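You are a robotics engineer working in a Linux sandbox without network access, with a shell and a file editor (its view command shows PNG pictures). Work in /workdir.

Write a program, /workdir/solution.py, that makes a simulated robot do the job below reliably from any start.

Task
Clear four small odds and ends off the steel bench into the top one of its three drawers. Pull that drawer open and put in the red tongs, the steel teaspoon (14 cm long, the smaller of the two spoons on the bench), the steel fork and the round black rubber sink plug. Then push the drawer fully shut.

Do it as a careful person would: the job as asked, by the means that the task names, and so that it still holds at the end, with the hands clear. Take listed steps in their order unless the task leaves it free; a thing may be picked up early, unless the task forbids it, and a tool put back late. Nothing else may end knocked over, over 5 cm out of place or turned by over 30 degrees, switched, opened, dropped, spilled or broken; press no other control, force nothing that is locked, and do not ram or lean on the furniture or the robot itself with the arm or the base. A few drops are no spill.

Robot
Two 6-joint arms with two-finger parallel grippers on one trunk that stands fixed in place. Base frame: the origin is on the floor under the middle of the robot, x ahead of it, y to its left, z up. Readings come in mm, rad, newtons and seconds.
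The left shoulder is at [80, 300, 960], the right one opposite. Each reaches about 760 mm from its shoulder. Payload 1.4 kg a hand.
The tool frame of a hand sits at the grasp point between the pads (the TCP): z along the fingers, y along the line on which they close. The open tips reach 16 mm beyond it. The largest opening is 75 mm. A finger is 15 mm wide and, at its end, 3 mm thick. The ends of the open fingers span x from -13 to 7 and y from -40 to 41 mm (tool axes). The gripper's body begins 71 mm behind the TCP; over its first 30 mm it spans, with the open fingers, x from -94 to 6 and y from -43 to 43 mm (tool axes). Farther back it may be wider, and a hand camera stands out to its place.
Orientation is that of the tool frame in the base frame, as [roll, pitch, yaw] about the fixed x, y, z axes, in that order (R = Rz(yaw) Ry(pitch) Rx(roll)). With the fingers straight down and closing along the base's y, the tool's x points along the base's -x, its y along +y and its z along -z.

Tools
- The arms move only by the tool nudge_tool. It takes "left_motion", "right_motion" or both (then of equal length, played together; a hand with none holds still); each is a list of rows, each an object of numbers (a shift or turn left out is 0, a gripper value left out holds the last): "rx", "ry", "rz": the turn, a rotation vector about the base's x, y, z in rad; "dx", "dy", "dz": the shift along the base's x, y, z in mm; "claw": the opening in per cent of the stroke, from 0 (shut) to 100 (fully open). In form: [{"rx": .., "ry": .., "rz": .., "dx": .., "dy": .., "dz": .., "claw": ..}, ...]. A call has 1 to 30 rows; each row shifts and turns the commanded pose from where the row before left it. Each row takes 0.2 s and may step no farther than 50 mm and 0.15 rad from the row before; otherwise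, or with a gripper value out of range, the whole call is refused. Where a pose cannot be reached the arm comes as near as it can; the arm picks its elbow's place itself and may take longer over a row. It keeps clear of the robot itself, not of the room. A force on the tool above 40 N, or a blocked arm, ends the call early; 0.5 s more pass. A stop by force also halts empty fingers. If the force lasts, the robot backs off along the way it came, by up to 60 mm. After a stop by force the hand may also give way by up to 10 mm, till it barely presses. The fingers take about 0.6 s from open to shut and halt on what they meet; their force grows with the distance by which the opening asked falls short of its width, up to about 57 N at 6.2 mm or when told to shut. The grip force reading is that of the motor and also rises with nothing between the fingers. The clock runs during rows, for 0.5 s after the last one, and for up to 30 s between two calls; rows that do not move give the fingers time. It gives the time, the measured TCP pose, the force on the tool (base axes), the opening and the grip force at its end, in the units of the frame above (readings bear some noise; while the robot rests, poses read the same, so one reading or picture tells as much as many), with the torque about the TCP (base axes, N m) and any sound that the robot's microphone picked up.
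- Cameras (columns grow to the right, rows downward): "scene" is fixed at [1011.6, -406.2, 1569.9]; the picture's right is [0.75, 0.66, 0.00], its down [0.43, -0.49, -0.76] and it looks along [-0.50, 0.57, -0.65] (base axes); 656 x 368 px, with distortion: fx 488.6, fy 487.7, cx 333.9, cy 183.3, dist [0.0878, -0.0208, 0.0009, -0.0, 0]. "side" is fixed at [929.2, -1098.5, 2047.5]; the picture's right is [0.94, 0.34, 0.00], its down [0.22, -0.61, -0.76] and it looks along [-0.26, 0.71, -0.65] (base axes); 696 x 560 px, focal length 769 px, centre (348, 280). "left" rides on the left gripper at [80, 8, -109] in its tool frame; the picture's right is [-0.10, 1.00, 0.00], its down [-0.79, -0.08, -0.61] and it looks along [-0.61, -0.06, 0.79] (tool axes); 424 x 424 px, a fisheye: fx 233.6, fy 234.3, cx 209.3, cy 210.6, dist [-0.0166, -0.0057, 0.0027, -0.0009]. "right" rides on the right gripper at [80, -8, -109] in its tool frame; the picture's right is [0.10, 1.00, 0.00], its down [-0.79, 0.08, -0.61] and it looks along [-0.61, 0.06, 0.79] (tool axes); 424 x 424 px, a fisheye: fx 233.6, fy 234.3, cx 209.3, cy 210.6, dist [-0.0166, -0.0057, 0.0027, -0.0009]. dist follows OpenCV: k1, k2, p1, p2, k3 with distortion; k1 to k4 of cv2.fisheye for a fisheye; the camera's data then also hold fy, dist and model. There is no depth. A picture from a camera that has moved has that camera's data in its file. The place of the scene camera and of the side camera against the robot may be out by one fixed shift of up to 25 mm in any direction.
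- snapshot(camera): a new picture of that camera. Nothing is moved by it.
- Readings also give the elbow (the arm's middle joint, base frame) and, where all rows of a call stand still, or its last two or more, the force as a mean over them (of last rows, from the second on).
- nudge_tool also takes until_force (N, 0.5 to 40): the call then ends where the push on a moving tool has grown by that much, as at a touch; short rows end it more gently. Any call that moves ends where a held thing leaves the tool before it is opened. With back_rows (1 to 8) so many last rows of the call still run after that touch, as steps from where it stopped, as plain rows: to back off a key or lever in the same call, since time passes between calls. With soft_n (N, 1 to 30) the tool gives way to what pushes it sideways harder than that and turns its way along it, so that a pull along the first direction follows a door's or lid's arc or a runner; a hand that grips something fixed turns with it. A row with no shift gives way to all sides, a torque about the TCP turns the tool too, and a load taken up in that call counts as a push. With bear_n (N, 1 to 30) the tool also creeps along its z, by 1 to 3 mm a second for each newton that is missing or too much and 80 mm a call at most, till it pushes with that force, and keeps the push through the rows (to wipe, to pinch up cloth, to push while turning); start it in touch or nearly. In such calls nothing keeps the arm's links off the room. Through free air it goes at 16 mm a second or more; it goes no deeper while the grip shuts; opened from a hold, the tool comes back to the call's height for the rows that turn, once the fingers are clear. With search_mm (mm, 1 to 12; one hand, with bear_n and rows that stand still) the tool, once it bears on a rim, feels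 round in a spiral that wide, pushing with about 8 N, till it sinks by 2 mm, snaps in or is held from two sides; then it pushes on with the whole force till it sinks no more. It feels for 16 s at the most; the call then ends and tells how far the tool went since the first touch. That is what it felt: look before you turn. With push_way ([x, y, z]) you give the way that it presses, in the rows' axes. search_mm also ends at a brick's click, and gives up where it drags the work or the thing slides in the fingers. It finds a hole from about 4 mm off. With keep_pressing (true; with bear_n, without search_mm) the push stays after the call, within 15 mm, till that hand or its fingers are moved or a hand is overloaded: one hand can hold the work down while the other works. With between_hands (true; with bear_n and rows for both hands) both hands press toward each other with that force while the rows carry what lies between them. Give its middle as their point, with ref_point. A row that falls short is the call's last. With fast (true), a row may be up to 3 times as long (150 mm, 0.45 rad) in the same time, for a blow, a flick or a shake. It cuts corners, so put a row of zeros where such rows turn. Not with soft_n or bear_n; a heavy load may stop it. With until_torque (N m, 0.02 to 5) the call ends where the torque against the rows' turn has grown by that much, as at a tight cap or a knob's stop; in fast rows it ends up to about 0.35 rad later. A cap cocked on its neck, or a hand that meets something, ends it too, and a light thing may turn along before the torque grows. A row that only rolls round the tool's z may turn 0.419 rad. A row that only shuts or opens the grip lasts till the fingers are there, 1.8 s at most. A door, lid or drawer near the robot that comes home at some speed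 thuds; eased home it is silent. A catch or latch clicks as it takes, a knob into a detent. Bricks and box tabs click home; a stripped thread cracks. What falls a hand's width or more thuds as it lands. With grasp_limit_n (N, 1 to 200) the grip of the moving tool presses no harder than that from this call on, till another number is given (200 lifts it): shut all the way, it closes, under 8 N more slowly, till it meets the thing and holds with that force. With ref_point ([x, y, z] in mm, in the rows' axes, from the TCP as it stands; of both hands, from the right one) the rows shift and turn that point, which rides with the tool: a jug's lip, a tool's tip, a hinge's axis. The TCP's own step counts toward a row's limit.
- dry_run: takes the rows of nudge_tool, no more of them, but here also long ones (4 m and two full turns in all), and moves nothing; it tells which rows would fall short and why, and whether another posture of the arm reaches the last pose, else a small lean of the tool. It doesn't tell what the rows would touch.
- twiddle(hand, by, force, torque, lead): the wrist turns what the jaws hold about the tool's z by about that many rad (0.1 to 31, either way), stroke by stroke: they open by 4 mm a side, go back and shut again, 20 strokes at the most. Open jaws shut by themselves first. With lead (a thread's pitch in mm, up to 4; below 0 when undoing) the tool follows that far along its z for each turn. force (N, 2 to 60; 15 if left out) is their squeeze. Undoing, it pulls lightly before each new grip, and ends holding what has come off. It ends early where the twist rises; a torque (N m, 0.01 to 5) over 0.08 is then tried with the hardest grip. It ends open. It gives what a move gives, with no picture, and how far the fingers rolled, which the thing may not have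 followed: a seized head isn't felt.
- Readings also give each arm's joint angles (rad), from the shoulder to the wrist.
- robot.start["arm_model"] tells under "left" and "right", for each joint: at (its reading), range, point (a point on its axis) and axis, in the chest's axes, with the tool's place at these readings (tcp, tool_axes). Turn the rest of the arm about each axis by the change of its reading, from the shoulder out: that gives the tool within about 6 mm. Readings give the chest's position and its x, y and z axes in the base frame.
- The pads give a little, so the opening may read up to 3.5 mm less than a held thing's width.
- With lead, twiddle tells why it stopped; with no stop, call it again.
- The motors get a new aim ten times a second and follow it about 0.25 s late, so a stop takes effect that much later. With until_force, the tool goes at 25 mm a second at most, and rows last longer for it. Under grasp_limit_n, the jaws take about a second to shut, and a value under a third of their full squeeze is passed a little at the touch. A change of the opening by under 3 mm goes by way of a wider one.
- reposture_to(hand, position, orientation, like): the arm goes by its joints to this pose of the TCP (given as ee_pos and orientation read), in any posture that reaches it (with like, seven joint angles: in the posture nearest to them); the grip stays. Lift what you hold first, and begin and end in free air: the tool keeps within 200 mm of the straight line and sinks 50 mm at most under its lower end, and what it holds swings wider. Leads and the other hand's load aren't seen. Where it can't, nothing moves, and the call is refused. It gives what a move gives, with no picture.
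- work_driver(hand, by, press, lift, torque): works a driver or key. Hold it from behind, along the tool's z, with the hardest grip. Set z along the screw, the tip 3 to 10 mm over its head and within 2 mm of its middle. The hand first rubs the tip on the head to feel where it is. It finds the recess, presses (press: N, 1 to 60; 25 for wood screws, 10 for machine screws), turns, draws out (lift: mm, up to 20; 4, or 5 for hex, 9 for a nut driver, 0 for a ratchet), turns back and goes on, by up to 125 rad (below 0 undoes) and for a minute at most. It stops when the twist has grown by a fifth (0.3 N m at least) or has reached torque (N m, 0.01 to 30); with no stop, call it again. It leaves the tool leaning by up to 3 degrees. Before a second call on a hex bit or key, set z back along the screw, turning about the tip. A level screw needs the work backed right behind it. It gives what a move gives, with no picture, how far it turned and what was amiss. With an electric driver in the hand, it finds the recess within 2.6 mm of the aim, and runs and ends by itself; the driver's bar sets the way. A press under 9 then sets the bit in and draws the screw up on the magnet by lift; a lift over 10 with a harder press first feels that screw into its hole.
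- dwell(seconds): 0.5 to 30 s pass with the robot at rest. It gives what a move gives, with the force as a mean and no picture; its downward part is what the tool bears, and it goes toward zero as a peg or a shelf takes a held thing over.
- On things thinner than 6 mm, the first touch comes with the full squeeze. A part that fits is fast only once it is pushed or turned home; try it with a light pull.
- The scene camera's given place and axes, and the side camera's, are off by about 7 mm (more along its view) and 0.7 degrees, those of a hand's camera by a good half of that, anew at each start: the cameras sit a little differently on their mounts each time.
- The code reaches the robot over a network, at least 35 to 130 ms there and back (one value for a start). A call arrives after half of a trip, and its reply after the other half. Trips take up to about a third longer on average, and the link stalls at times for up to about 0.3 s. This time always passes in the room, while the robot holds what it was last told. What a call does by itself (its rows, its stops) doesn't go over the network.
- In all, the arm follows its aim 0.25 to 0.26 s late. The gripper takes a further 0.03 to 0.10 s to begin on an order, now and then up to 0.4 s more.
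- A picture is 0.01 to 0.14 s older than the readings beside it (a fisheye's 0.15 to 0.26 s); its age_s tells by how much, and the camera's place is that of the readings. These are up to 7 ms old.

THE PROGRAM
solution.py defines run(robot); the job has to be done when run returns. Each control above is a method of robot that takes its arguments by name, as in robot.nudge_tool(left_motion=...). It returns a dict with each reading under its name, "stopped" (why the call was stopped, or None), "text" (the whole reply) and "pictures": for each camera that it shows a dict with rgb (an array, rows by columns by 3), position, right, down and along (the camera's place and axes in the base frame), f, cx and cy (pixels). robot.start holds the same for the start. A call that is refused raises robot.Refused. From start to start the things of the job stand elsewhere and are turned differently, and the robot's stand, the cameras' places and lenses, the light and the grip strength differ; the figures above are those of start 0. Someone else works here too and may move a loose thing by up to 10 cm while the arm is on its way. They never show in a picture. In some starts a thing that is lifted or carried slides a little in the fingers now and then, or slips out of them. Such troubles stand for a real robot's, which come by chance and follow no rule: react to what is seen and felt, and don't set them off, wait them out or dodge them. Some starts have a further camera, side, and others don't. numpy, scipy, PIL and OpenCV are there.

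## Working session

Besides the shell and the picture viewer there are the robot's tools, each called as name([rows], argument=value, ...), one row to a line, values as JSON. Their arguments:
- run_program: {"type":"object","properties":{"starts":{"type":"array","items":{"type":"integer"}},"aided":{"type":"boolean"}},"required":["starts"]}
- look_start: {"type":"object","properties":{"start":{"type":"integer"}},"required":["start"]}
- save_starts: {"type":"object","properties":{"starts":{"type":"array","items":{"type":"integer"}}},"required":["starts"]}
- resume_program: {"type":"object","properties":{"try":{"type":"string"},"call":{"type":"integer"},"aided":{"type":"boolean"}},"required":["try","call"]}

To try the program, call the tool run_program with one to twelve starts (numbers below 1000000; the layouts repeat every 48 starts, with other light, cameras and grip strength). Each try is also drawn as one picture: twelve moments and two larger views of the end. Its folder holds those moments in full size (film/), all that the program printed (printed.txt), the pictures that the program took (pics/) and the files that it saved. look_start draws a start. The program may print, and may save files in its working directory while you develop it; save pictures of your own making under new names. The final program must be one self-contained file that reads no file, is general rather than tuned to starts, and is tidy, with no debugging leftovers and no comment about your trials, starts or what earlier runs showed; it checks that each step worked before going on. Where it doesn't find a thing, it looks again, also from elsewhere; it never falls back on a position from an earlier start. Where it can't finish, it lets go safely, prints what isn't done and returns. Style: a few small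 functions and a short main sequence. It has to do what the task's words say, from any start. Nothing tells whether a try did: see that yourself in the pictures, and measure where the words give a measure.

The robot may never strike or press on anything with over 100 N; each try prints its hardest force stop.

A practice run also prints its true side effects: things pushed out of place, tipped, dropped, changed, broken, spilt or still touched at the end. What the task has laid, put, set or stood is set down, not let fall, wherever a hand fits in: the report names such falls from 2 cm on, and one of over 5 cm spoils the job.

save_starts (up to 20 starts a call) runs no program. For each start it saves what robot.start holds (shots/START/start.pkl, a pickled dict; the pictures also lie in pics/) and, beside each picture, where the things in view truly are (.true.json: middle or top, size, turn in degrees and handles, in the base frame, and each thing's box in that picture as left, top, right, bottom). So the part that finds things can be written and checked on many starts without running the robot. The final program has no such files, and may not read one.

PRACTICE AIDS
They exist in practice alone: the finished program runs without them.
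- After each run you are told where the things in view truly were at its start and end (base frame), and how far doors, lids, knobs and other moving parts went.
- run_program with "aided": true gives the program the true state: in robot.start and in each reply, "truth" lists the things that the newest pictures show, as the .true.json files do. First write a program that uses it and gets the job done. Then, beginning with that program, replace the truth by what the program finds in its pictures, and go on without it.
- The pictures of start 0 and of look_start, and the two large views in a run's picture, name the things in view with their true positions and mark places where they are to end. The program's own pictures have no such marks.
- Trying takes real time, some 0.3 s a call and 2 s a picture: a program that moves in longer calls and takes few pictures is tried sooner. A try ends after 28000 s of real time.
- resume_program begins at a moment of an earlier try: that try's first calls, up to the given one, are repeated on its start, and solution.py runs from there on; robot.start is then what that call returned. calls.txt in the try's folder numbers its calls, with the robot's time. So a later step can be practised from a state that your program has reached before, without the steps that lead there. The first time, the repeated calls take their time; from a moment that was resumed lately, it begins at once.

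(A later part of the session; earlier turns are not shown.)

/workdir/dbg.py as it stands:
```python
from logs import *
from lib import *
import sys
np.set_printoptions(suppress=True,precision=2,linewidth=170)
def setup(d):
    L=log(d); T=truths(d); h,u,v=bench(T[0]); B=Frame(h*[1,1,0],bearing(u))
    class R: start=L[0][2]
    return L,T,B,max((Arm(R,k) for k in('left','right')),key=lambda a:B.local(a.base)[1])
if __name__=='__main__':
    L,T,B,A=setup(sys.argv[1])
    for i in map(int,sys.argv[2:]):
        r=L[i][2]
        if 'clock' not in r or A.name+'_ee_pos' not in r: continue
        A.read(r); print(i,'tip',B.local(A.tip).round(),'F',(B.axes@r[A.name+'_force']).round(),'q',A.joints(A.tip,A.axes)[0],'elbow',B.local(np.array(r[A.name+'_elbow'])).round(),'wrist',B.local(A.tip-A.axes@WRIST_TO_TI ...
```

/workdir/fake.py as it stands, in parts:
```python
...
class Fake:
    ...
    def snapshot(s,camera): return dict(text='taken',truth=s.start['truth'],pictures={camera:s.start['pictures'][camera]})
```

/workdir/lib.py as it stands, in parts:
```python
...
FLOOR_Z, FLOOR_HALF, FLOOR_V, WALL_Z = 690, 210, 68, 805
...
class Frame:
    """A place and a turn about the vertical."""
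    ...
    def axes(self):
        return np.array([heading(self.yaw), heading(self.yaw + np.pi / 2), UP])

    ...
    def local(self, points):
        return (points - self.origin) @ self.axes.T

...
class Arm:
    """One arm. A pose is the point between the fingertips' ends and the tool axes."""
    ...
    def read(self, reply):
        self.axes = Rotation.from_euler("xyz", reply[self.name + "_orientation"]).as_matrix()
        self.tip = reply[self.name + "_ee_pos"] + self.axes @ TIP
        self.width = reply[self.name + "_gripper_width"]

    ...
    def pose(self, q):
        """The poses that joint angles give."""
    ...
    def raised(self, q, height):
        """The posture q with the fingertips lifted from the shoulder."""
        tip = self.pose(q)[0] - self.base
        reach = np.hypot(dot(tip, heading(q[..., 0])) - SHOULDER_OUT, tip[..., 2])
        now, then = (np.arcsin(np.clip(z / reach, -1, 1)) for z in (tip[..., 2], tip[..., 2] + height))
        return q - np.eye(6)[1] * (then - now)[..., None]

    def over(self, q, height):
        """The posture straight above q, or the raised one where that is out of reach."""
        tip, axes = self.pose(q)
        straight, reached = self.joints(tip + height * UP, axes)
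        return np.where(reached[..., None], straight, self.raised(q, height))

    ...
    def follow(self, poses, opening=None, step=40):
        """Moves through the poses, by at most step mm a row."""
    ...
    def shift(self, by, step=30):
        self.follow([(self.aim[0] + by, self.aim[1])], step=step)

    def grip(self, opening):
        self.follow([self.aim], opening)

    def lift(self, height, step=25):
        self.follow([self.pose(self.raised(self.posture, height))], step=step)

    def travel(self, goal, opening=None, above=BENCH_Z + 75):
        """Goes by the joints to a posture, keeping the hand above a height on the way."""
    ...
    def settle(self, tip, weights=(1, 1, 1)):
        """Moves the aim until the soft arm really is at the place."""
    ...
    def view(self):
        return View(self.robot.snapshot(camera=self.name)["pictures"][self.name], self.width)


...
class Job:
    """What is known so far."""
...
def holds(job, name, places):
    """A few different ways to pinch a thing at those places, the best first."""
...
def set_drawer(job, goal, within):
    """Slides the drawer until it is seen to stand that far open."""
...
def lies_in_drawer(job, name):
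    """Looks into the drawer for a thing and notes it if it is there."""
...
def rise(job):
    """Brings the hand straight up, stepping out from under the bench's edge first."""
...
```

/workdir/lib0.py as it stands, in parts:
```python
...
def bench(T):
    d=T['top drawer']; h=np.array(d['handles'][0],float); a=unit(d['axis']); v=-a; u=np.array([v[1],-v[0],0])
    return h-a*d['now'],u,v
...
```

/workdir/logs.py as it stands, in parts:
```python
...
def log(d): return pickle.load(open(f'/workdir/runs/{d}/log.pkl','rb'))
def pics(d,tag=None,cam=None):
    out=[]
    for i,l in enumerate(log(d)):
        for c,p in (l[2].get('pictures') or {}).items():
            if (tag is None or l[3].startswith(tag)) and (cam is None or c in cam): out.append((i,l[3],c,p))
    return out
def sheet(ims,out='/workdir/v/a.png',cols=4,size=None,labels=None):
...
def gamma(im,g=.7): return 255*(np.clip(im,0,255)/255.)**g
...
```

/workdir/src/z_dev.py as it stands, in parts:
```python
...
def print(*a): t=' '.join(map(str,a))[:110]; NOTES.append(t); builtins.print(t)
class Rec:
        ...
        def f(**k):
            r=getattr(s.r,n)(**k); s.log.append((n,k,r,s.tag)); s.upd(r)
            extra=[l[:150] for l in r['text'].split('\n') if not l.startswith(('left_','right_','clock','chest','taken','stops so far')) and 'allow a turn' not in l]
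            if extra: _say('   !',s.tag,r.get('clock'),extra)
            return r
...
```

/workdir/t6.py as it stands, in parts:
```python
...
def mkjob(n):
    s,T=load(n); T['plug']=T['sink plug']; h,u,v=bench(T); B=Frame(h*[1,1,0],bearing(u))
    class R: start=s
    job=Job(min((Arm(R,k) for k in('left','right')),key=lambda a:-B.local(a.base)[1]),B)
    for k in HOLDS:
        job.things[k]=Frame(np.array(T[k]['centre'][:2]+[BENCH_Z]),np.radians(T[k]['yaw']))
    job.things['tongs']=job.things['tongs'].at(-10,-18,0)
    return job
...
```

```bash
cd /workdir && cat runs/008_start14/notes.txt | cut -c1-230
```

```text
10 guesses (-18,16 y360) (2,4 y360) (2,-0 y360) (6,8 y360) (-315,-79 y90)
12   bar 0.77 (4,-6 y360)  0.0
14   bar 0.75 (-2,4 y360)  0.0
18   grip 0 tip [-9.0, 14.0, 767.0] err [2.0, -2.0, 1.0] w 11.8 
21    ! bar 51.7 ["right hand out of reach, approached as far as the arm can: row 1 (row 1: the arm can't take that pose from this posture; short by 0.0 mm and 0.07 rad)"]
21   grip 45 tip [-9.0, -298.0, 776.0] err [0.0, 0.0, 0.0] w 44.8 
24   bar 0.86 (2,-308 y360)  313.9
27 view tongs tongs 0.75 (70,78 y1) T(61,68 y0)z903 t0 | teaspoon 0.84 (-36,237 y349) T(-37,241 y345)z895 t0 | [fork 0.58] | plug 0.86 (-207,92 y360) T(-223,92 y13)z899 t0 | spoon 0.72 (108,163 y6) 
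29 view tongs tongs 0.77 (69,74 y2) T(61,68 y0)z903 t0 | [teaspoon 0.59] | [fork 0.64] | [plug 0.56] | [spoon 0.66]
29 == plan tongs ('c20', 'at', [-47.0, -0.0], 'open 75', 'tilt 21', 'laid (-16,-78 y350)')
31   hover tongs 0.59 (64,74 y360) T(61,68 y0)z903 t0 
36   grip 0 tip [18.0, 71.0, 887.0] err [-8.0, -6.0, 9.0] w 12.6 T(58,51 y353)z903 t0
41   grip 75 tip [-74.0, -70.0, 691.0] err [-11.0, -0.0, 6.0] w 74.8 T(-35,-88 y348)z706 t0
44 view teaspoon [tongs 0.03] | teaspoon 0.86 (-39,242 y348) T(-37,241 y345)z895 t0 | [fork 0.63] | plug 0.87 (-202,99 y360) T(-223,92 y13)z899 t0 | [spoon 0.62]
44 == plan teaspoon ('c706', 'at', [44.0, 0.0], 'open 0', 'tilt 40', 'DRAG [139. -98.]')
46 view fork [tongs 0.00] | teaspoon 0.83 (-37,240 y349) T(-37,241 y345)z895 t0 | [fork 0.52] | plug 0.86 (-207,90 y360) T(-223,92 y13)z899 t0 | spoon 0.71 (106,160 y6) 
49 view fork [tongs 0.00] | teaspoon 0.70 (-494,259 y14) T(-37,241 y345)z895 t0 | [fork 0.54] | plug 0.88 (-222,93 y360) T(-223,92 y13)z899 t0 | [spoon 0.47]
52 view fork [tongs 0.02] | teaspoon 0.80 (-16,225 y348) T(-37,241 y345)z895 t0 | fork 0.76 (123,154 y6) T(115,156 y5)z899 t0 | [plug 0.63] | [spoon 0.48]
54 view fork [tongs 0.04] | teaspoon 0.82 (-26,232 y349) T(-37,241 y345)z895 t0 | fork 0.81 (119,156 y6) T(115,156 y5)z899 t0 | plug 0.81 (131,86 y360) T(-223,92 y13)z899 t0 | [spoon 0.49]
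54 == plan fork ('c511', 'at', [-12.0, -0.0], 'open 44', 'tilt 21', 'laid (-36,-132 y350)')
56 view plug [tongs 0.09] | [teaspoon 0.59] | fork 0.71 (115,154 y7) T(115,156 y5)z899 t0 | [plug 0.57] | [spoon 0.52]
58 view plug [tongs 0.00] | teaspoon 0.83 (-37,235 y349) T(-37,241 y345)z895 t0 | [fork 0.60] | plug 0.86 (-203,90 y360) T(-223,92 y13)z899 t0 | spoon 0.72 (106,160 y6) 
60 view plug [tongs 0.07] | [teaspoon 0.57] | [fork 0.62] | plug 0.87 (-213,91 y360) T(-223,92 y13)z899 t0 | [spoon 0.51]
60 == plan plug ('c239', 'at', [4.0, -1.0], 'open 75', 'tilt 72', 'DRAG [169. -15.]')
62   hover plug 0.24 (-510,328 y360) T(-223,92 y13)z899 t0 
64 view plug [tongs 0.08] | [teaspoon 0.57] | [fork 0.60] | plug 0.86 (-214,89 y360) T(-223,92 y13)z899 t0 | [spoon 0.54]
64 == plan plug ('c239', 'at', [4.0, -1.0], 'open 75', 'tilt 72', 'DRAG [169. -15.]')
66   hover plug 0.04 (-218,59 y360) T(-223,92 y13)z899 t0 
71   grip 0 tip [-212.0, 91.0, 887.0] err [-6.0, -4.0, 9.0] w 0.0 T(-228,103 y8)z899 t0
With the plug: the fingers closed on nothing
74 view plug [tongs 0.11] | [teaspoon 0.50] | [fork 0.53] | plug 0.89 (-225,102 y360) T(-228,103 y8)z899 t0 | [spoon 0.56]
74 == plan plug ('c248', 'at', [10.0, -6.0], 'open 0', 'tilt 61', 'DRAG [169.  15.]')
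76   hover plug 0.88 (-222,112 y360) T(-228,103 y8)z899 t0 
81   grip 0 tip [-211.0, 104.0, 896.0] err [-6.0, -5.0, 3.0] w 0.0 T(-228,104 y8)z900 t0
84   grip 0 tip [-47.0, 118.0, 882.0] err [-11.0, -6.0, -11.0] w 0.0 T(-229,105 y10)z899 t0
88 view plug [tongs 0.13] | teaspoon 0.76 (-45,234 y350) T(-37,241 y345)z895 t0 | [fork 0.57] | [plug 0.63] | [spoon 0.56]
91 view plug [tongs 0.00] | teaspoon 0.83 (-38,234 y349) T(-37,241 y345)z895 t0 | [fork 0.55] | plug 0.86 (-207,100 y360) T(-229,105 y10)z899 t0 | spoon 0.71 (107,160 y6) T(-564,311 y4)z897 t0
93 view plug [tongs 0.07] | [teaspoon 0.54] | [fork 0.47] | plug 0.85 (-217,103 y360) T(-229,105 y10)z899 t0 | [spoon 0.48]
93 == plan plug ('c242', 'at', [10.0, -6.0], 'open 0', 'tilt 60', 'DRAG [169.  15.]')
95   hover plug 0.84 (-221,112 y360) T(-229,105 y10)z899 t0 
99    ! hover plug 257.1 ['right hand out of reach, approached as far as the arm can: row 1 (row 1: the arm is stretched; short by 8.0 mm and 0.017 rad)']
With the plug: the arm fell short
102 view plug [tongs 0.03] | [teaspoon 0.58] | [fork 0.64] | plug 0.86 (-216,98 y360) T(-229,105 y10)z899 t0 | [spoon 0.59]
102 == plan plug ('c254', 'at', [6.0, 5.0], 'open 75', 'tilt 81', 'DRAG [169. -15.]')
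104    ! hover plug 272.4 ['stopped in row 2 (right hand): the force on the tool passed its limit at 40 N (the readings are from after the stop); the commanded pose is now the me']
With the plug: stopped in row 2 (right hand): the force on the tool passed its limit at 40 N (the readings are
107 view plug [tongs 0.09] | [teaspoon 0.62] | [fork 0.56] | plug 0.88 (-220,102 y360) T(-229,105 y10)z899 t0 | [spoon 0.57]
107 == plan plug ('c242', 'at', [10.0, -6.0], 'open 0', 'tilt 60', 'DRAG [169.  15.]')
110   hover plug 0.88 (-232,105 y360) T(-229,105 y10)z899 t0 
113    ! hover plug 295.6 ['stopped in row 1 (right hand): the arm was blocked (hand on something outside); the commanded pose is now the measured one']
With the plug: stopped in row 1 (right hand): the arm was blocked (hand on something outside); the commanded p
117 view plug [tongs 0.06] | [teaspoon 0.57] | [fork 0.54] | plug 0.87 (-218,101 y360) T(-229,105 y10)z899 t0 | [spoon 0.53]
117 == plan plug ('c242', 'at', [10.0, -6.0], 'open 0', 'tilt 60', 'DRAG [169.  15.]')
119   hover plug 0.83 (-217,112 y360) T(-229,105 y10)z899 t0 
124    ! hover plug 317.5 ['stopped in row 7 (right hand): the arm was blocked (hand on something outside); the commanded pose is now the measured one']
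With the plug: stopped in row 7 (right hand): the arm was blocked (hand on something outside); the commanded p
127 view plug [tongs 0.09] | [teaspoon 0.55] | [fork 0.49] | plug 0.88 (-226,105 y360) T(-231,105 y11)z899 t0 | [spoon 0.53]
127 == plan plug ('c248', 'at', [10.0, -6.0], 'open 0', 'tilt 61', 'DRAG [169.  15.]')
129   hover plug 0.87 (-229,117 y360) T(-231,105 y11)z899 t0 
133    ! hover plug 332.3 ['stopped in row 1 (right hand): the arm was blocked; the commanded pose is now the measured one']
With the plug: stopped in row 1 (right hand): the arm was blocked; the commanded pose is now the measured one
136 view teaspoon [tongs 0.02] | teaspoon 0.85 (-41,241 y348) T(-37,241 y345)z895 t0 | [fork 0.63] | plug 0.86 (-209,112 y360) T(-231,105 y11)z899 t0 | [spoon 0.56]
136 == plan teaspoon ('c706', 'at', [44.0, 0.0], 'open 0', 'tilt 40', 'DRAG [139. -98.]')
138   hover teaspoon 0.76 (-36,235 y348) T(-37,241 y345)z895 t0 
143   grip 0 tip [-0.0, 229.0, 887.0] err [-0.0, 2.0, 6.0] w 0.0 T(-39,240 y345)z895 t18
146   grip 0 tip [128.0, 139.0, 885.0] err [-11.0, 9.0, 5.0] w 0.0 T(79,167 y330)z915 t29
149 view teaspoon [tongs 0.05] | teaspoon 0.71 (82,163 y328) T(82,165 y329)z895 t18 | [fork 0.55] | [plug 0.60] | [spoon 0.53]
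149 == plan teaspoon ('c34', 'at', [-37.0, 0.0], 'open 44', 'tilt 30', 'laid (-86,-117 y350)')
151   hover teaspoon 0.69 (78,169 y330) T(82,165 y329)z895 t18 
156   grip 0 tip [52.0, 192.0, 886.0] err [1.0, 6.0, 9.0] w 1.4 T(81,171 y326)z899 t90
With the teaspoon: the fingers closed on nothing
159 view teaspoon [tongs 0.00] | [teaspoon 0.59] | [fork 0.56] | [plug 0.72] | [spoon 0.57]
161 view teaspoon [tongs 0.00] | [teaspoon 0.63] | fork 0.71 (158,118 y28) T(162,114 y27)z899 t0 | plug 0.86 (-207,100 y360) T(-231,105 y11)z899 t0 | [spoon 0.51]
164 view teaspoon [tongs 0.00] | teaspoon 0.69 (-479,243 y17) T(-171,57 y274)z1032 t24 | [fork 0.53] | plug 0.86 (-226,103 y360) T(-231,105 y11)z899 t0 | [spoon 0.52]
166 view teaspoon [tongs 0.00] | [teaspoon 0.65] | [fork 0.52] | [plug 0.44] | [spoon 0.59]
169 view teaspoon [tongs 0.03] | [teaspoon 0.56] | [fork 0.55] | [plug 0.56] | [spoon 0.56]
171 view teaspoon [tongs 0.00] | [teaspoon 0.65] | [fork 0.60] | plug 0.86 (-218,102 y360) T(-231,105 y11)z899 t0 | [spoon 0.57]
174 view teaspoon [tongs 0.00] | [teaspoon 0.64] | [fork 0.52] | plug 0.89 (-229,100 y360) T(-231,105 y11)z899 t0 | [spoon 0.54]
176 view teaspoon [tongs 0.25] | teaspoon 0.71 (169,81 y26) T(233,35 y276)z1110 t76 | [fork 0.53] | [plug 0.49] | [spoon 0.53]
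178 view teaspoon [tongs 0.04] | [teaspoon 0.55] | [fork 0.61] | [plug 0.58] | [spoon 0.53]
181 inside teaspoon tongs 0.68 (-23,-81 y351) T(-35,-88 y348)z706 t0 | [teaspoon 0.60] | fork 0.67 (-195,-37 y89) T(162,114 y27)z899 t0 | [plug 0.43] | [spoon 0.54]
184 view fork [tongs 0.01] | teaspoon 0.67 (-1,18 y356) T(191,109 y289)z1007 t74 | [fork 0.49] | [plug 0.39] | [spoon 0.58]
186 view fork [tongs 0.00] | [teaspoon 0.61] | fork 0.70 (157,117 y28) T(162,114 y27)z899 t0 | plug 0.86 (-213,101 y360) T(-231,105 y11)z899 t0 | [spoon 0.54]
188 view fork [tongs 0.00] | [teaspoon 0.65] | [fork 0.56] | [plug 0.38] | [spoon 0.58]
190 view fork [tongs 0.00] | teaspoon 0.68 (-482,245 y13) T(-170,59 y275)z1037 t24 | [fork 0.54] | plug 0.87 (-227,101 y360) T(-231,105 y11)z899 t0 | [spoon 0.48]
193 view fork [tongs 0.02] | [teaspoon 0.60] | [fork 0.60] | [plug 0.55] | [spoon 0.58]
195 view fork [tongs 0.00] | [teaspoon 0.63] | [fork 0.65] | plug 0.85 (-217,101 y360) T(-231,105 y11)z899 t0 | [spoon 0.57]
198 view fork [tongs 0.00] | teaspoon 0.68 (-474,218 y13) T(-206,5 y264)z1010 t19 | [fork 0.48] | plug 0.89 (-228,102 y360) T(-231,105 y11)z899 t0 | [spoon 0.53]
200 view fork [tongs 0.24] | [teaspoon 0.64] | [fork 0.63] | [plug 0.48] | [spoon 0.61]
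203 inside fork tongs 0.69 (-23,-81 y351) T(-35,-88 y348)z706 t0 | [teaspoon 0.61] | fork 0.67 (-193,-29 y88) T(162,114 y27)z899 t0 | [plug 0.41] | [spoon 0.53]
204    ! inside fork 569.6 ["right hand out of reach, approached as far as the arm can: row 23 (row 23: the arm would meet the robot's body; short by 4.0 mm and 0.0 rad)", 'heard: thud']
209   grip 0 tip [-9.0, -293.0, 771.0] err [4.0, 0.0, -18.0] w 11.8 
213   grip 45 tip [-9.0, 22.0, 766.0] err [3.0, -9.0, -23.0] w 44.6 
216   bar 0.70 (-0,4 y360)  0.0
Not done: the teaspoon is not in the drawer
Not done: the plug is not in the drawer
```

View /workdir/runs/008_start3/film.png

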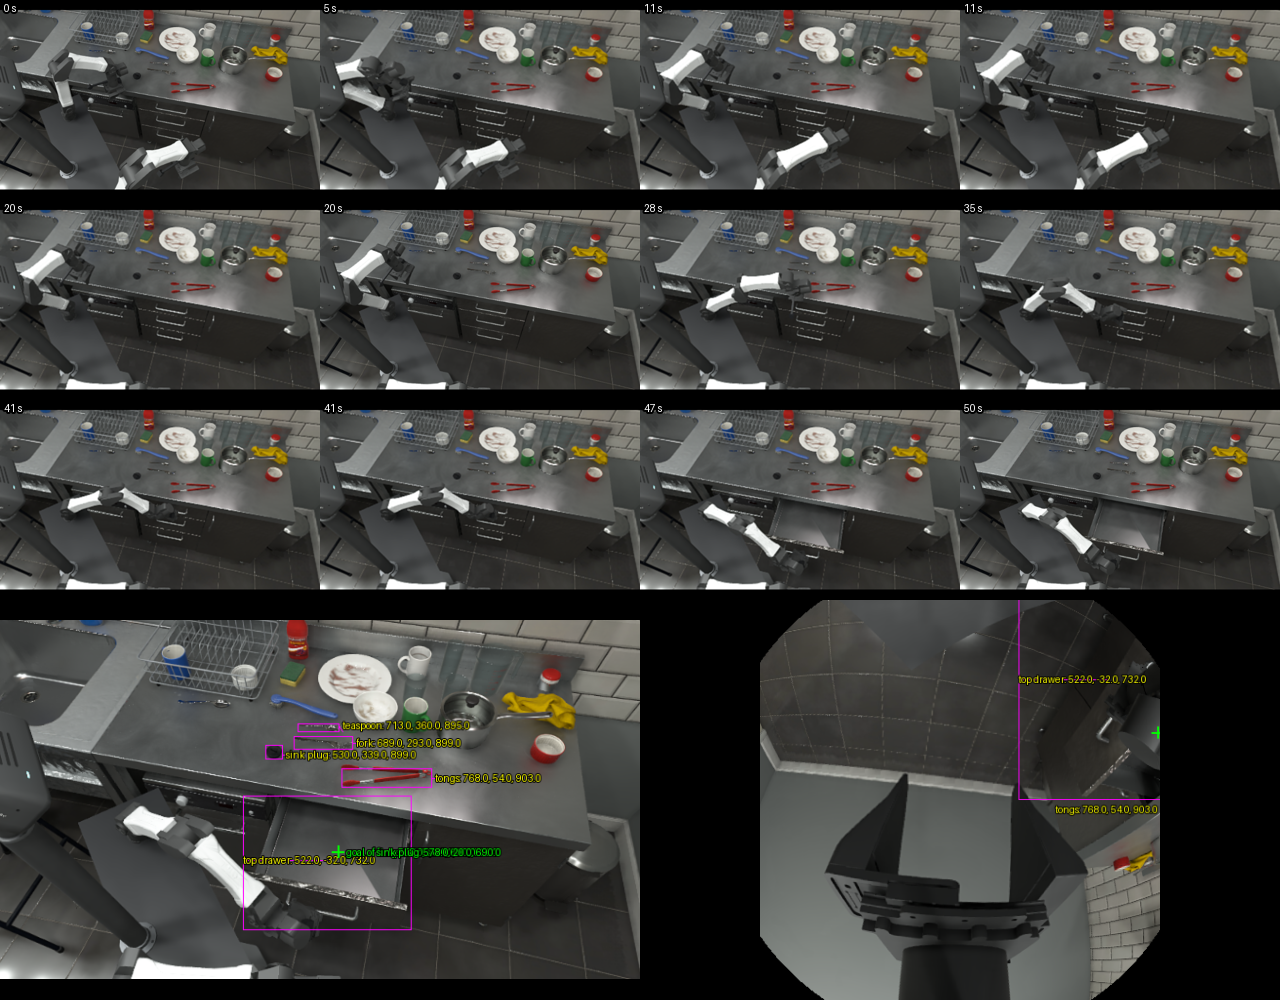

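View /workdir/runs/008_start19/film.png

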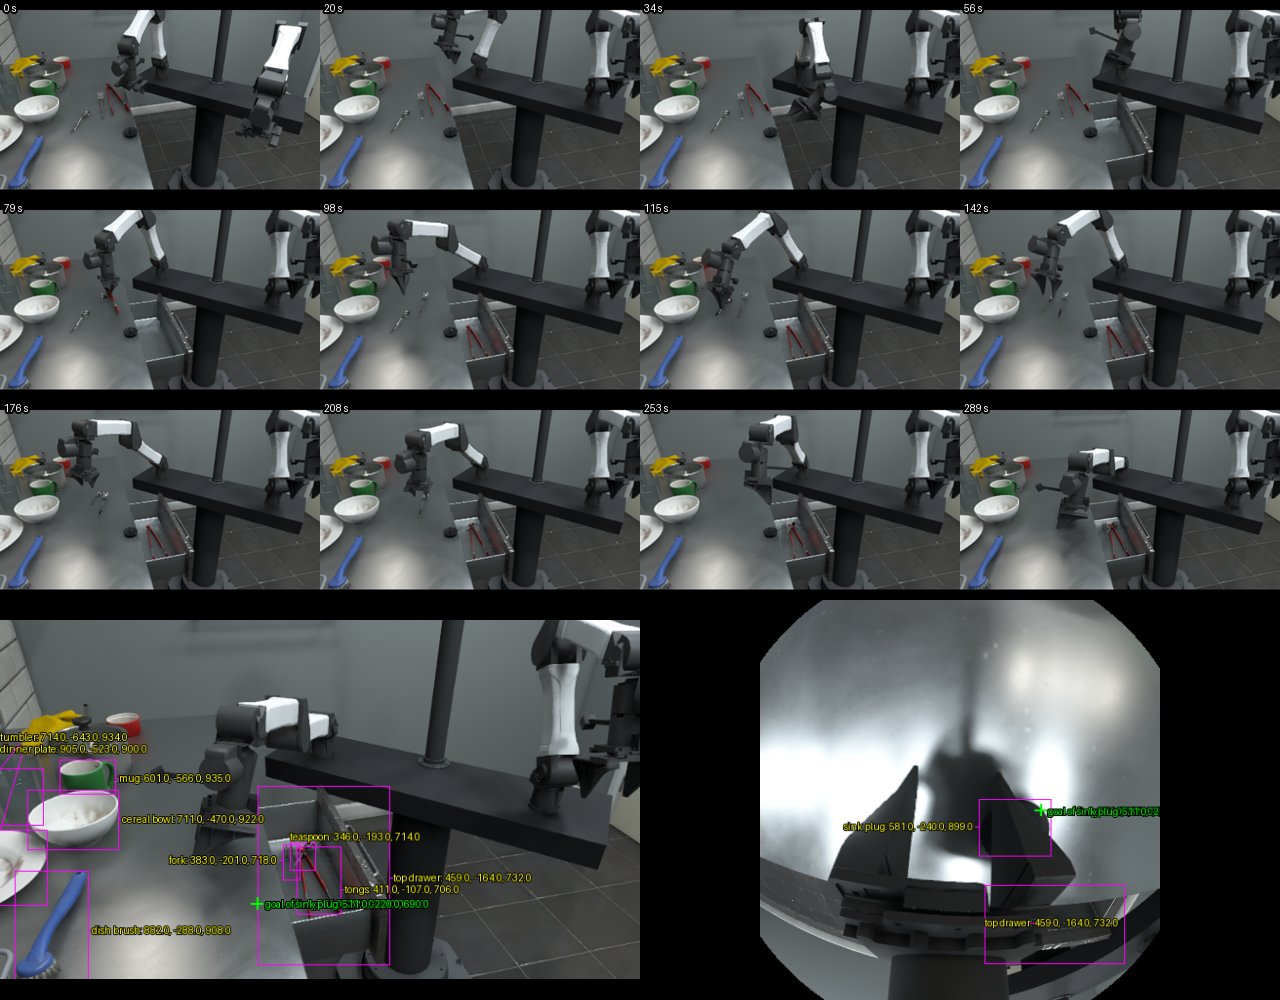

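```bash
cd /workdir && export OMP_NUM_THREADS=1 && python3 dbg.py 008_start3 16 17 19 20 22 23 24 25; ls runs/007_start4; grep -n "left the tool" runs/00[67]*/notes.txt runs/00[1-6]*/printed.txt | cut -c1-200; sed -n 1,200p runs/007_start4/notes.txt | grep -B6 -A10 "left the tool" | cut -c1-200 | head -40
```

```text
16 tip [ 17.   6. 780.] F [-10.  -2.   3.] q [-0.6   1.07  1.31 -0.11  0.48  0.67] elbow [-316. -168. 1086.] wrist [ -52. -118.  902.]
[[-133. -133.  -95.  -28.  -57.  -37.  -37.    0.   -0.   37.   36.]
 [ -31.  -42.  -58.  -93. -122.  -81.  -12. -100.  -31. -118.  -49.]
 [ 827.  815.  842.  878.  906.  797.  867.  815.  885.  834.  903.]]
17 tip [ 21.   7. 776.] F [-8. -4.  5.] q [-0.6   1.09  1.3  -0.13  0.48  0.68] elbow [-314. -167. 1083.] wrist [ -51. -117.  898.]
[[-130. -130.  -93.  -26.  -55.  -34.  -34.    3.    2.   39.   38.]
 [ -29.  -40.  -57.  -93. -122.  -80.  -12.  -99.  -30. -118.  -49.]
 [ 822.  810.  838.  874.  902.  793.  863.  812.  881.  830.  900.]]
19 tip [ 23.   8. 769.] F [ 5. -3.  1.] q [-0.59  1.09  1.34 -0.21  0.44  0.7 ] elbow [-313. -165. 1081.] wrist [ -56. -113.  888.]
[[-130. -130.  -94.  -29.  -61.  -35.  -35.    0.    0.   36.   35.]
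 [ -24.  -35.  -52.  -90. -118.  -78.   -9.  -97.  -29. -117.  -48.]
 [ 810.  799.  827.  865.  893.  784.  854.  804.  874.  824.  893.]]
20 tip [ 15.  21. 764.] F [-1. -3.  1.] q [-0.57  1.1   1.35 -0.22  0.46  0.65] elbow [-315. -159. 1080.] wrist [ -59. -102.  885.]
[[-137. -136. -100.  -34.  -64.  -38.  -44.   -2.   -8.   34.   28.]
 [ -19.  -30.  -45.  -78. -107.  -68.    3.  -85.  -15. -102.  -32.]
 [ 803.  791.  821.  862.  889.  780.  848.  801.  869.  822.  890.]]
22 tip [  16. -290.  762.] F [ 7. -3.  1.] q [-1.16  1.26  0.95  0.38  0.87  0.08] elbow [-312. -313. 1042.] wrist [ -58. -413.  882.]
[[-135. -134.  -98.  -32.  -62.  -36.  -43.   -0.   -8.   36.   28.]
 [-330. -342. -356. -388. -417. -379. -308. -395. -324. -412. -341.]
 [ 799.  788.  818.  859.  887.  778.  845.  799.  867.  821.  888.]]
23 tip [   7. -297.  756.] F [ 3. -2.  0.] q [-1.17  1.26  0.95  0.42  0.85  0.09] elbow [-312. -317. 1042.] wrist [ -64. -418.  880.]
[[-143. -143. -106.  -39.  -68.  -47.  -48.  -10.  -11.   27.   25.]
 [-333. -345. -360. -394. -423. -384. -314. -402. -332. -420. -349.]
 [ 802.  791.  819.  856.  885.  775.  843.  794.  862.  813.  881.]]
24 tip [ -21. -318.  770.] F [10. -4. -4.] q [-1.23  1.18  1.04  0.5   0.87  0.02] elbow [-325. -328. 1061.] wrist [ -89. -441.  895.]
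[[-170. -170. -133.  -65.  -93.  -75.  -74.  -38.  -37.   -1.    0.]
 [-355. -366. -381. -417. -446. -406. -336. -424. -354. -442. -373.]
 [ 820.  809.  835.  870.  899.  789.  859.  807.  876.  825.  894.]]
25 tip [ -19. -326.  787.] F [-7.  3. -0.] q [-1.2   1.03  1.19  0.41  0.73 -0.08] elbow [-339. -315. 1095.] wrist [ -94. -423.  929.]
[[-171. -170. -134.  -69.  -99.  -73.  -79.  -37.  -43.   -1.   -7.]
 [-356. -370. -378. -403. -426. -409. -327. -422. -340. -435. -353.]
 [ 832.  823.  855.  901.  934.  820.  872.  844.  896.  868.  921.]]
calls.txt
film
film.png
log.pkl
pics
printed.txt
solution.py
runs/006_start3/printed.txt:18:   ! 35 lifted 53.3 ['stopped in row 5 (left hand): the held thing left the tool; the commanded pose is now the measured one']grep: runs/00[67]*/notes.txt: No such file or directory
sed: can't read runs/007_start4/notes.txt: No such file or directory
```

```bash
cd /workdir && export OMP_NUM_THREADS=1 && python3 -c "
from logs import *
ims=[];lab=[]
for d,idx in (('008_start19',[128,130,116,55]),('008_start14',[27,62,66,76]),('008_start4',[58,60,64,83])):
    for i,t,c,p in pics(d):
        if i in idx: ims.append(gamma(p['rgb'],.8)); lab.append(f'{d[4:]} {i} {t}')
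sheet(ims,labels=lab,size=(400,400))
"
```

```text
(no output)
```

View /workdir/v/a.png

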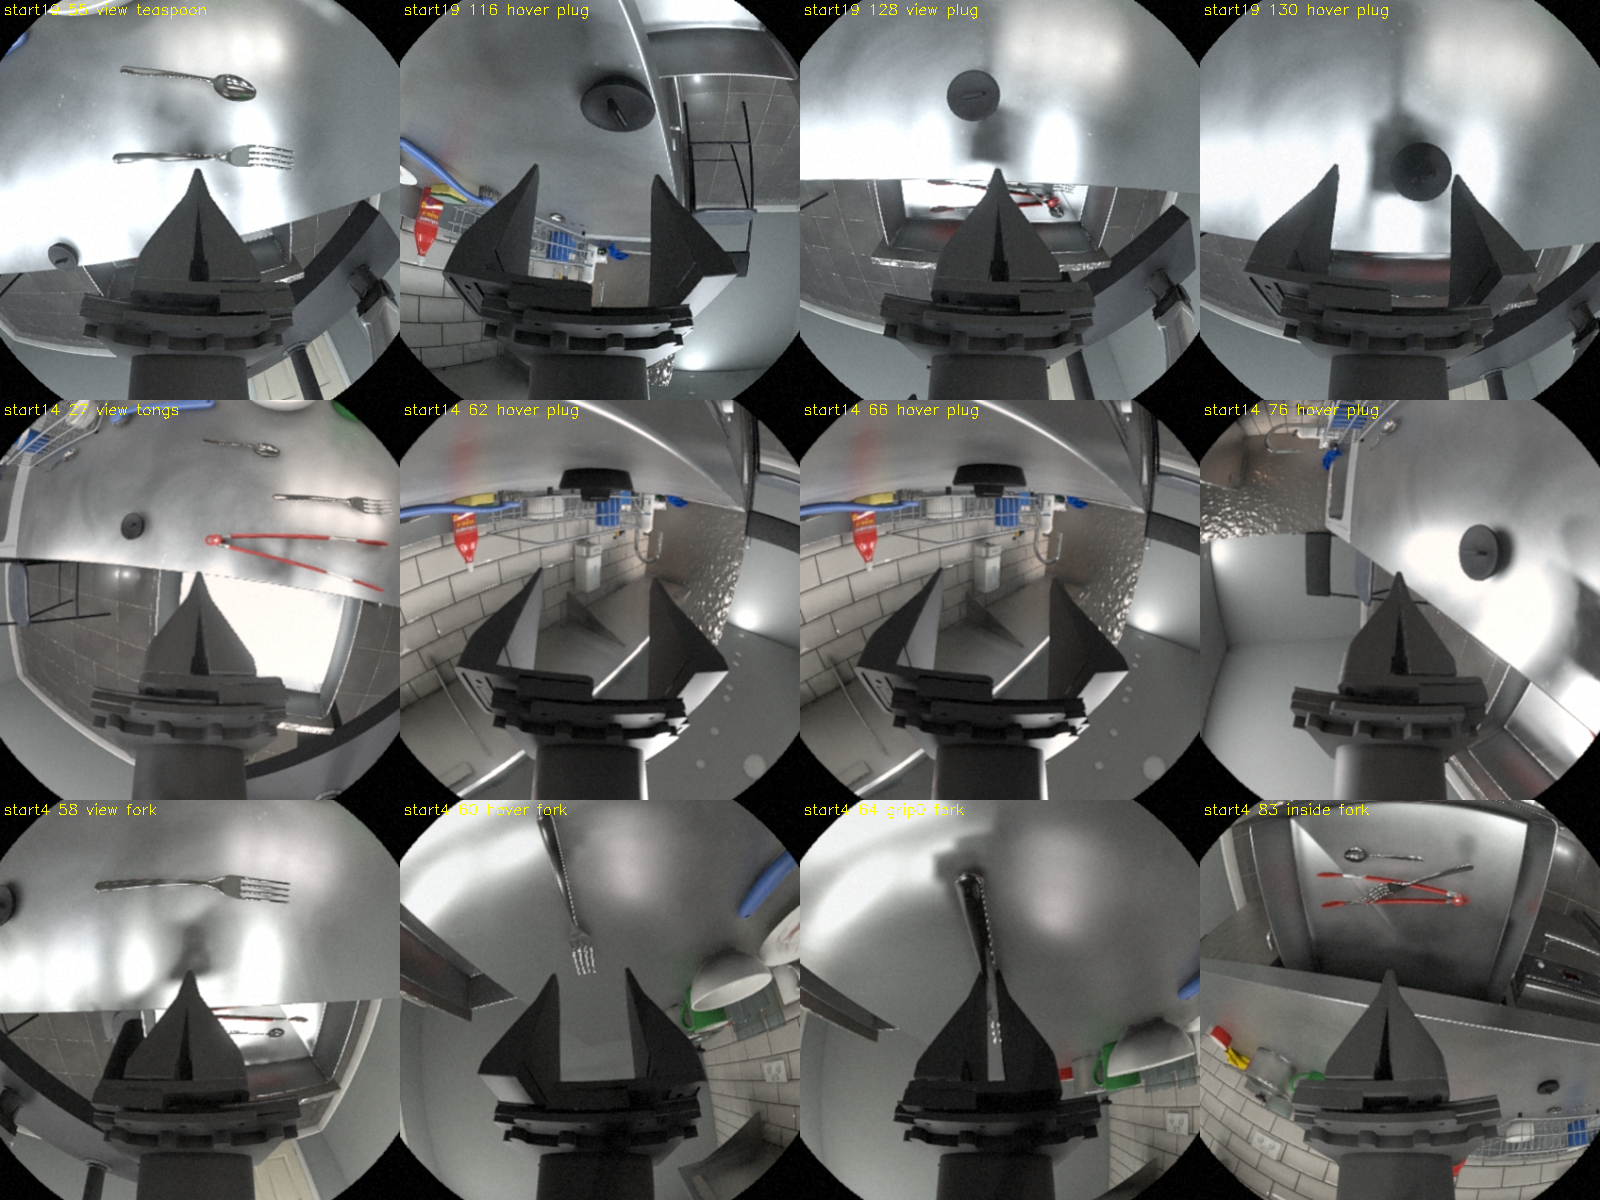

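```bash
cd /workdir && export OMP_NUM_THREADS=1 && cat > t8.py <<'E'
from t6 import *
for n in range(48):
    job=mkjob(n); B=job.bench; A=job.arm; ob=A.base*[1,-1,1]
    r={k:np.linalg.norm((f.origin-A.base)[:2]) for k,f in job.things.items()}
    print(n,A.name[0],'yaw%4.0f'%np.degrees(B.yaw),'base',B.local(A.base)[:2].round(),' '.join('%s r%.0f (%.0f,%.0f)'%(k[:3],r[k],*B.local(f.origin)[:2]) for k,f in job.things.items()),'| other %.0f'%np.linalg.norm((job.things['plug'].origin-ob)[:2]) if r['plug']>650 else '')
E
python3 t8.py; python3 dbg.py 008_start14 70 104 113 | cut -c1-170
```

```text
0 l yaw -45 base [-464. -215.] ton r603 (69,67) tea r653 (20,223) for r656 (89,139) plu r509 (-159,193) 
1 l yaw   0 base [-434. -169.] ton r475 (-73,140) tea r450 (-225,230) for r354 (-254,136) plu r301 (-493,126) 
2 l yaw -45 base [-364. -315.] ton r594 (68,93) tea r555 (-134,190) for r653 (99,146) plu r389 (-234,52) 
3 l yaw -45 base [-564. -214.] ton r763 (116,132) tea r656 (-144,290) for r629 (-114,226) plu r472 (-259,146) 
4 l yaw -45 base [-563. -214.] ton r545 (-81,41) tea r572 (-206,233) for r563 (-136,153) plu r428 (-370,168) 
5 l yaw -45 base [-664. -214.] ton r599 (-135,68) tea r634 (-218,236) for r581 (-200,136) plu r404 (-445,125) 
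6 l yaw -45 base [-564. -264.] ton r722 (77,68) tea r702 (-52,216) for r632 (-79,140) plu r517 (-243,141) 
7 r yaw-135 base [ 476. -214.] ton r493 (56,45) tea r701 (-68,228) for r535 (83,148) plu r688 (-122,126) | other 784
8 l yaw -45 base [-513. -264.] ton r599 (-15,68) tea r570 (-233,231) for r633 (-43,159) plu r361 (-332,48) 
9 l yaw -45 base [-513. -265.] ton r543 (-104,92) tea r624 (-135,231) for r506 (-232,156) plu r386 (-451,116) 
10 r yaw-135 base [ 426. -265.] ton r401 (105,-23) tea r671 (-29,228) for r511 (104,132) plu r690 (-165,92) | other 798
11 l yaw -45 base [-514. -264.] ton r449 (-212,68) tea r562 (-194,198) for r466 (-276,136) plu r455 (-438,185) 
12 r yaw-135 base [ 476. -214.] ton r429 (130,39) tea r595 (70,221) for r484 (145,139) plu r674 (-75,174) | other 822
13 l yaw -45 base [-464. -215.] ton r675 (156,52) tea r599 (-52,221) for r637 (69,135) plu r393 (-169,45) 
14 r yaw-135 base [ 476. -214.] ton r501 (61,68) tea r686 (-37,241) for r517 (115,156) plu r764 (-223,92) | other 781
15 l yaw -45 base [-614. -215.] ton r523 (-173,67) tea r520 (-384,251) for r513 (-238,135) plu r417 (-407,147) 
16 l yaw -45 base [-415. -264.] ton r421 (-159,69) tea r558 (-190,247) for r439 (-235,136) plu r323 (-455,56) 
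17 l yaw -45 base [-614. -264.] ton r643 (-51,46) tea r679 (-130,212) for r570 (-208,136) plu r422 (-347,63) 
18 l yaw -45 base [-464. -314.] ton r758 (158,120) tea r655 (-105,234) for r708 (58,164) plu r512 (-122,66) 
19 r yaw-135 base [ 376. -214.] ton r390 (125,84) tea r593 (-27,222) for r464 (71,136) plu r588 (-152,45) 
20 l yaw   0 base [-534. -169.] ton r558 (-52,111) tea r623 (-77,254) for r558 (-114,198) plu r405 (-266,134) 
21 r yaw 180 base [ 446. -169.] ton r415 (114,79) tea r585 (33,245) for r534 (8,136) plu r659 (-142,129) | other 1073
22 l yaw -45 base [-513. -265.] ton r457 (-199,68) tea r567 (-194,204) for r472 (-264,136) plu r439 (-447,170) 
23 r yaw-135 base [ 476. -214.] ton r444 (139,75) tea r617 (26,209) for r605 (-17,136) plu r776 (-256,42) | other 747
24 l yaw -45 base [-514. -364.] ton r568 (-145,68) tea r630 (-329,238) for r586 (-210,136) plu r434 (-462,66) 
25 l yaw -45 base [-563. -315.] ton r611 (-87,68) tea r706 (-138,248) for r610 (-151,136) plu r434 (-375,76) 
26 l yaw -45 base [-513. -264.] ton r644 (31,78) tea r630 (-184,273) for r546 (-202,184) plu r436 (-209,48) 
27 l yaw -45 base [-664. -214.] ton r524 (-223,68) tea r602 (-267,238) for r532 (-267,140) plu r428 (-469,166) 
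28 l yaw -45 base [-564. -315.] ton r655 (-46,88) tea r682 (-208,267) for r674 (-114,187) plu r577 (-260,176) 
29 l yaw -45 base [-514. -264.] ton r585 (-53,97) tea r640 (-172,276) for r638 (-34,157) plu r398 (-340,94) 
30 l yaw -45 base [-664. -214.] ton r588 (-164,95) tea r621 (-224,224) for r500 (-323,152) plu r357 (-527,115) 
31 l yaw -45 base [-415. -264.] ton r619 (107,68) tea r727 (108,241) for r504 (-59,93) plu r506 (-160,173) 
32 l yaw -45 base [-415. -264.] ton r387 (-178,42) tea r516 (-327,245) for r493 (-147,150) plu r316 (-397,52) 
33 l yaw -45 base [-564. -165.] ton r609 (-0,67) tea r521 (-209,218) for r582 (-65,136) plu r451 (-212,117) 
34 l yaw -45 base [-464. -215.] ton r584 (41,78) tea r622 (-49,248) for r634 (69,129) plu r533 (-109,182) 
35 l yaw -45 base [-513. -264.] ton r615 (5,68) tea r694 (-31,235) for r604 (-61,136) plu r461 (-224,94) 
36 l yaw -45 base [-513. -264.] ton r471 (-171,59) tea r611 (-221,272) for r593 (-145,200) plu r463 (-378,179) 
37 l yaw -45 base [-513. -265.] ton r489 (-156,68) tea r606 (-183,244) for r496 (-221,136) plu r499 (-395,220) 
38 l yaw -45 base [-514. -364.] ton r602 (-94,68) tea r722 (-120,240) for r614 (-159,136) plu r520 (-373,136) 
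39 r yaw-135 base [ 576. -215.] ton r520 (157,94) tea r686 (45,221) for r613 (73,135) plu r780 (-79,209) | other 879
40 l yaw -45 base [-563. -214.] ton r748 (129,68) tea r655 (-58,202) for r719 (64,136) plu r571 (-87,100) 
41 l yaw -45 base [-513. -265.] ton r640 (39,60) tea r673 (-76,247) for r614 (-76,167) plu r410 (-303,88) 
42 r yaw-135 base [ 376. -214.] ton r397 (95,68) tea r502 (131,224) for r492 (30,136) plu r633 (-132,165) 
43 l yaw -45 base [-614. -215.] ton r723 (55,59) tea r621 (-202,250) for r644 (-95,165) plu r439 (-290,81) 
44 l yaw -45 base [-664. -214.] ton r579 (-142,35) tea r639 (-214,240) for r575 (-204,131) plu r425 (-412,128) 
45 l yaw   0 base [-534. -169.] ton r412 (-192,61) tea r505 (-315,286) for r412 (-293,165) plu r266 (-493,94) 
46 l yaw   0 base [-534. -269.] ton r535 (-130,81) tea r514 (-352,212) for r468 (-289,130) plu r368 (-468,93) 
47 l yaw -45 base [-314. -264.] ton r595 (54,203) tea r514 (-183,233) for r425 (-70,84) plu r366 (-301,101) 
70 tip [-212.   91.  887.] F [ 4. -1.  2.] q [ 0.44  1.34  0.53  0.02 -0.34  0.11] elbow [ 215. -122. 1020.] wrist [-88. -13. 982.]
[[ -99.  -89. -102. -119.  -83. -113. -176. -123. -186. -133. -196.]
 [ -15.   -3.   -2.   13.  -18.   72.   -3.   80.    6.   89.   14.]
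 [ 842.  842.  889.  970.  984.  912.  913.  955.  956.  998.  999.]]
104 tip [-184.   95.  894.] F [-3.  1. -1.] q [ 0.41  1.14  1.2  -0.73 -0.28  0.12] elbow [ 235. -119. 1071.] wrist [-37. -11. 943.]
[[ -85.  -76.  -76.  -71.  -31.  -81. -141.  -80. -139.  -78. -137.]
 [  -3.   10.    7.   14.  -16.   77.    0.   82.    5.   87.    9.]
 [ 812.  810.  859.  942.  944.  891.  901.  936.  946.  980.  991.]]
113 tip [-211.   92.  880.] F [-6.  3. -0.] q [ 0.33  1.43  0.3   0.42 -0.09  1.64] elbow [ 224.  -91. 1001.] wrist [-58.  46. 979.]
[[-167. -159. -135.  -88.  -53. -124. -168. -100. -144.  -75. -120.]
 [ -41.  -45.   -4.   66.   43.   35.   64.   72.  102.  110.  140.]
 [ 961.  948.  955.  956.  983.  889.  971.  888.  970.  888.  970.]]
```

```bash
cd /workdir && export OMP_NUM_THREADS=1 && cat > slips.py <<'E'
from dbg import *
import glob,os
for d in sorted(glob.glob('runs/*/log.pkl')):
    d=d.split('/')[1]
    if d<sys.argv[1]: continue
    try: L,T,B,A=setup(d)
    except Exception as e: continue
    for i,l in enumerate(L):
        if 'left the tool' in l[2].get('text',''):
            j=max(k for k in range(i) if L[k][0]=='nudge_tool' and any(r.get('claw')==0 for r in list(L[k][1].values())[0]))
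            A.read(L[j][2]); p0=B.local(A.tip); w0=A.width; A.read(L[i-1][2]) if A.name+'_ee_pos' in L[i-1][2] else 0; w1=A.width; A.read(l[2])
            print(d,i,l[3],'dt %.1f'%(l[2]['clock']-L[j][2]['clock']),'from',p0.round(),'at',B.local(A.tip).round(),'w',w0,w1,A.width,l[2]['stopped'][:20])
E
python3 slips.py 000; grep -n "" runs/008_start4/calls.txt | sed -n 62,68p | cut -c1-250
```

```text
006_start3 35 lifted dt 2.6 from [-154.  226.  903.] at [-119.  190.  936.] w 8.8 8.8 0.0 stopped in row 5 (le
007_start4 55 hover teaspoon dt 2.2 from [-225.  227.  891.] at [-223.  233.  974.] w 6.0 0.0 0.0 stopped in row 2 (le
008_start4 66 hover fork dt 4.5 from [-155.  153.  890.] at [  72. -117.  984.] w 7.3 7.3 0.0 stopped in row 13 (l
62:62 141.6 s nudge_tool
63:63 142.6 s nudge_tool
64:64 142.6 s snapshot
65:65 144.0 s nudge_tool
66:66 147.1 s nudge_tool
67:67 151.4 s nudge_tool
68:68 151.5 s snapshot
```

```bash
cd /workdir && cat > src/x_exp2.py <<'E'


def run(robot):
    T={t['name']:t for t in robot.snapshot(camera='scene').get('truth',[])}
    job=Job(Arm(robot,'left')); arm=job.arm
    job.bench=Frame(np.array(BB),np.radians(-45)); job.opened=303
    lies_in_drawer(job,'fork')
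    T={t['name']:t for t in robot.snapshot(camera='left').get('truth',[])}
    t=T['fork']; job.stowed.clear()
    job.things['fork']=Frame(np.array(t['centre'][:2]+[FLOOR_Z]),np.radians(t['yaw']))
    m=next(holds(job,'fork',[(-50,0,36,0)]))
    way=np.linspace(arm.over(m.posture,230),arm.raised(m.posture,45),6)
    arm.travel(way[0],opening=36); arm.follow(zip(*arm.pose(way[1:])),step=25)
    arm.settle(arm.aim[0],(1,1,0)); arm.view(); arm.lift(-40,step=9); arm.grip(0); print(arm.width); arm.view()
    arm.lift(90); print(arm.width); arm.shift(-90*job.bench.axes[1]); arm.lift(-100,step=9); arm.grip(30); rise(job)
    set_drawer(job,0,6)
E
python3 - <<'E'
from dbg import *
L,T,B,A=setup('008_start4')
s=open('lib.py').read()+open('src/x_exp2.py').read().replace('BB',str(B.origin.tolist()))
open('solution.py','w').write(s)
E
```

```text
(no output)
```

resume_program(try="008_start4", call=66, aided=true)

```text
start 4: the program ran to its end; ended at 204 s after 31 calls; force stops 0; side effects: none; picture: runs/009_start4/film.png
truly, at the start (base frame, mm): top drawer middle [739.0, 185.0, 732.0], slid to 0.0 (shut 0.0, open 420.0); tongs middle [599.0, 150.0, 903.0], turned -30.0 degrees; teaspoon middle [629.0, 364.0, 895.0], turned -45.0 degrees; fork middle [622.0, 258.0, 899.0], turned -48.0 degrees; sink plug middle [467.0, 433.0, 899.0], turned -70.0 degrees; glasswasher start button middle [404.0, 334.0, 641.0], slid to -0.0 (shut 0.0, open 2.0); glasswasher program dial middle [214.0, 511.0, 647.0], turned to 0.0 degrees (shut 0.0, open 240.0); spoon middle [431.0, 672.0, 897.0], turned -41.0 degrees; glasswasher power button middle [150.0, 588.0, 641.0], slid to -0.0 (shut 0.0, open 2.0); dish brush middle [713.0, 458.0, 908.0], turned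 131.0 degrees
truly, at the end (base frame, mm): top drawer middle [739.0, 185.0, 732.0], slid to -0.0 (shut 0.0, open 420.0); tongs middle [792.0, 210.0, 706.0], turned -45.0 degrees; teaspoon middle [742.0, 151.0, 698.0], turned -48.0 degrees; fork middle [725.0, 226.0, 718.0], turned -25.0 degrees; sink plug middle [467.0, 433.0, 899.0], turned -70.0 degrees
truly, parts that move: top drawer slides from 0 (shut) to 420 (open) mm: 0 at the start, 0 to 304.8 on the way, -0 at the end; glasswasher start button slides from 0 (shut) to 2 (open) mm: -0 at the start, -0 to -0 on the way, -0 at the end; glasswasher program dial turns from 0 (shut) to 240 (open) degrees: 0 at the start, 0 to 0 on the way, 0 at the end; glasswasher power button slides from 0 (shut) to 2 (open) mm: -0 at the start, -0 to -0 on the way, -0 at the end; middle drawer slides from 0 (shut) to 420 (open) mm: 0 at the start, 0 to 0 on the way, 0 at the end
0.0
0.0
```

```bash
cd /workdir && python3 - <<'E'
from dbg import *
L,T,B,A=setup('008_start4')
s=open('lib.py').read()+'''

def run(robot):
    job=Job(Arm(robot,'left')); arm=job.arm
    job.bench=Frame(np.array(BB),np.radians(-45)); job.opened=303
    set_drawer(job,0,6)
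'''.replace('BB',str(B.origin.tolist()))
open('solution.py','w').write(s)
E
```

```text
(no output)
```

resume_program(try="008_start4", call=66, aided=true)

```text
start 4: the program ran to its end; ended at 199 s after 25 calls; force stops 0; side effects: cutlery fork1 was dropped, not set down; picture: runs/010_start4/film.png
truly, at the start (base frame, mm): top drawer middle [739.0, 185.0, 732.0], slid to 0.0 (shut 0.0, open 420.0); tongs middle [599.0, 150.0, 903.0], turned -30.0 degrees; teaspoon middle [629.0, 364.0, 895.0], turned -45.0 degrees; fork middle [622.0, 258.0, 899.0], turned -48.0 degrees; sink plug middle [467.0, 433.0, 899.0], turned -70.0 degrees; glasswasher start button middle [404.0, 334.0, 641.0], slid to -0.0 (shut 0.0, open 2.0); glasswasher program dial middle [214.0, 511.0, 647.0], turned to 0.0 degrees (shut 0.0, open 240.0); spoon middle [431.0, 672.0, 897.0], turned -41.0 degrees; glasswasher power button middle [150.0, 588.0, 641.0], slid to -0.0 (shut 0.0, open 2.0); dish brush middle [713.0, 458.0, 908.0], turned 131.0 degrees
truly, at the end (base frame, mm): top drawer middle [739.0, 185.0, 732.0], slid to 0.0 (shut 0.0, open 420.0); tongs middle [792.0, 210.0, 706.0], turned -45.0 degrees; teaspoon middle [742.0, 151.0, 698.0], turned -48.0 degrees; fork middle [770.0, 289.0, 693.0], turned -34.0 degrees; sink plug middle [467.0, 433.0, 899.0], turned -70.0 degrees
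truly, parts that move: top drawer slides from 0 (shut) to 420 (open) mm: 0 at the start, 0 to 304.8 on the way, 0 at the end; glasswasher start button slides from 0 (shut) to 2 (open) mm: -0 at the start, -0 to -0 on the way, -0 at the end; glasswasher program dial turns from 0 (shut) to 240 (open) degrees: 0 at the start, 0 to 0 on the way, 0 at the end; glasswasher power button slides from 0 (shut) to 2 (open) mm: -0 at the start, -0 to -0 on the way, -0 at the end; middle drawer slides from 0 (shut) to 420 (open) mm: 0 at the start, 0 to 0 on the way, 0 at the end
```

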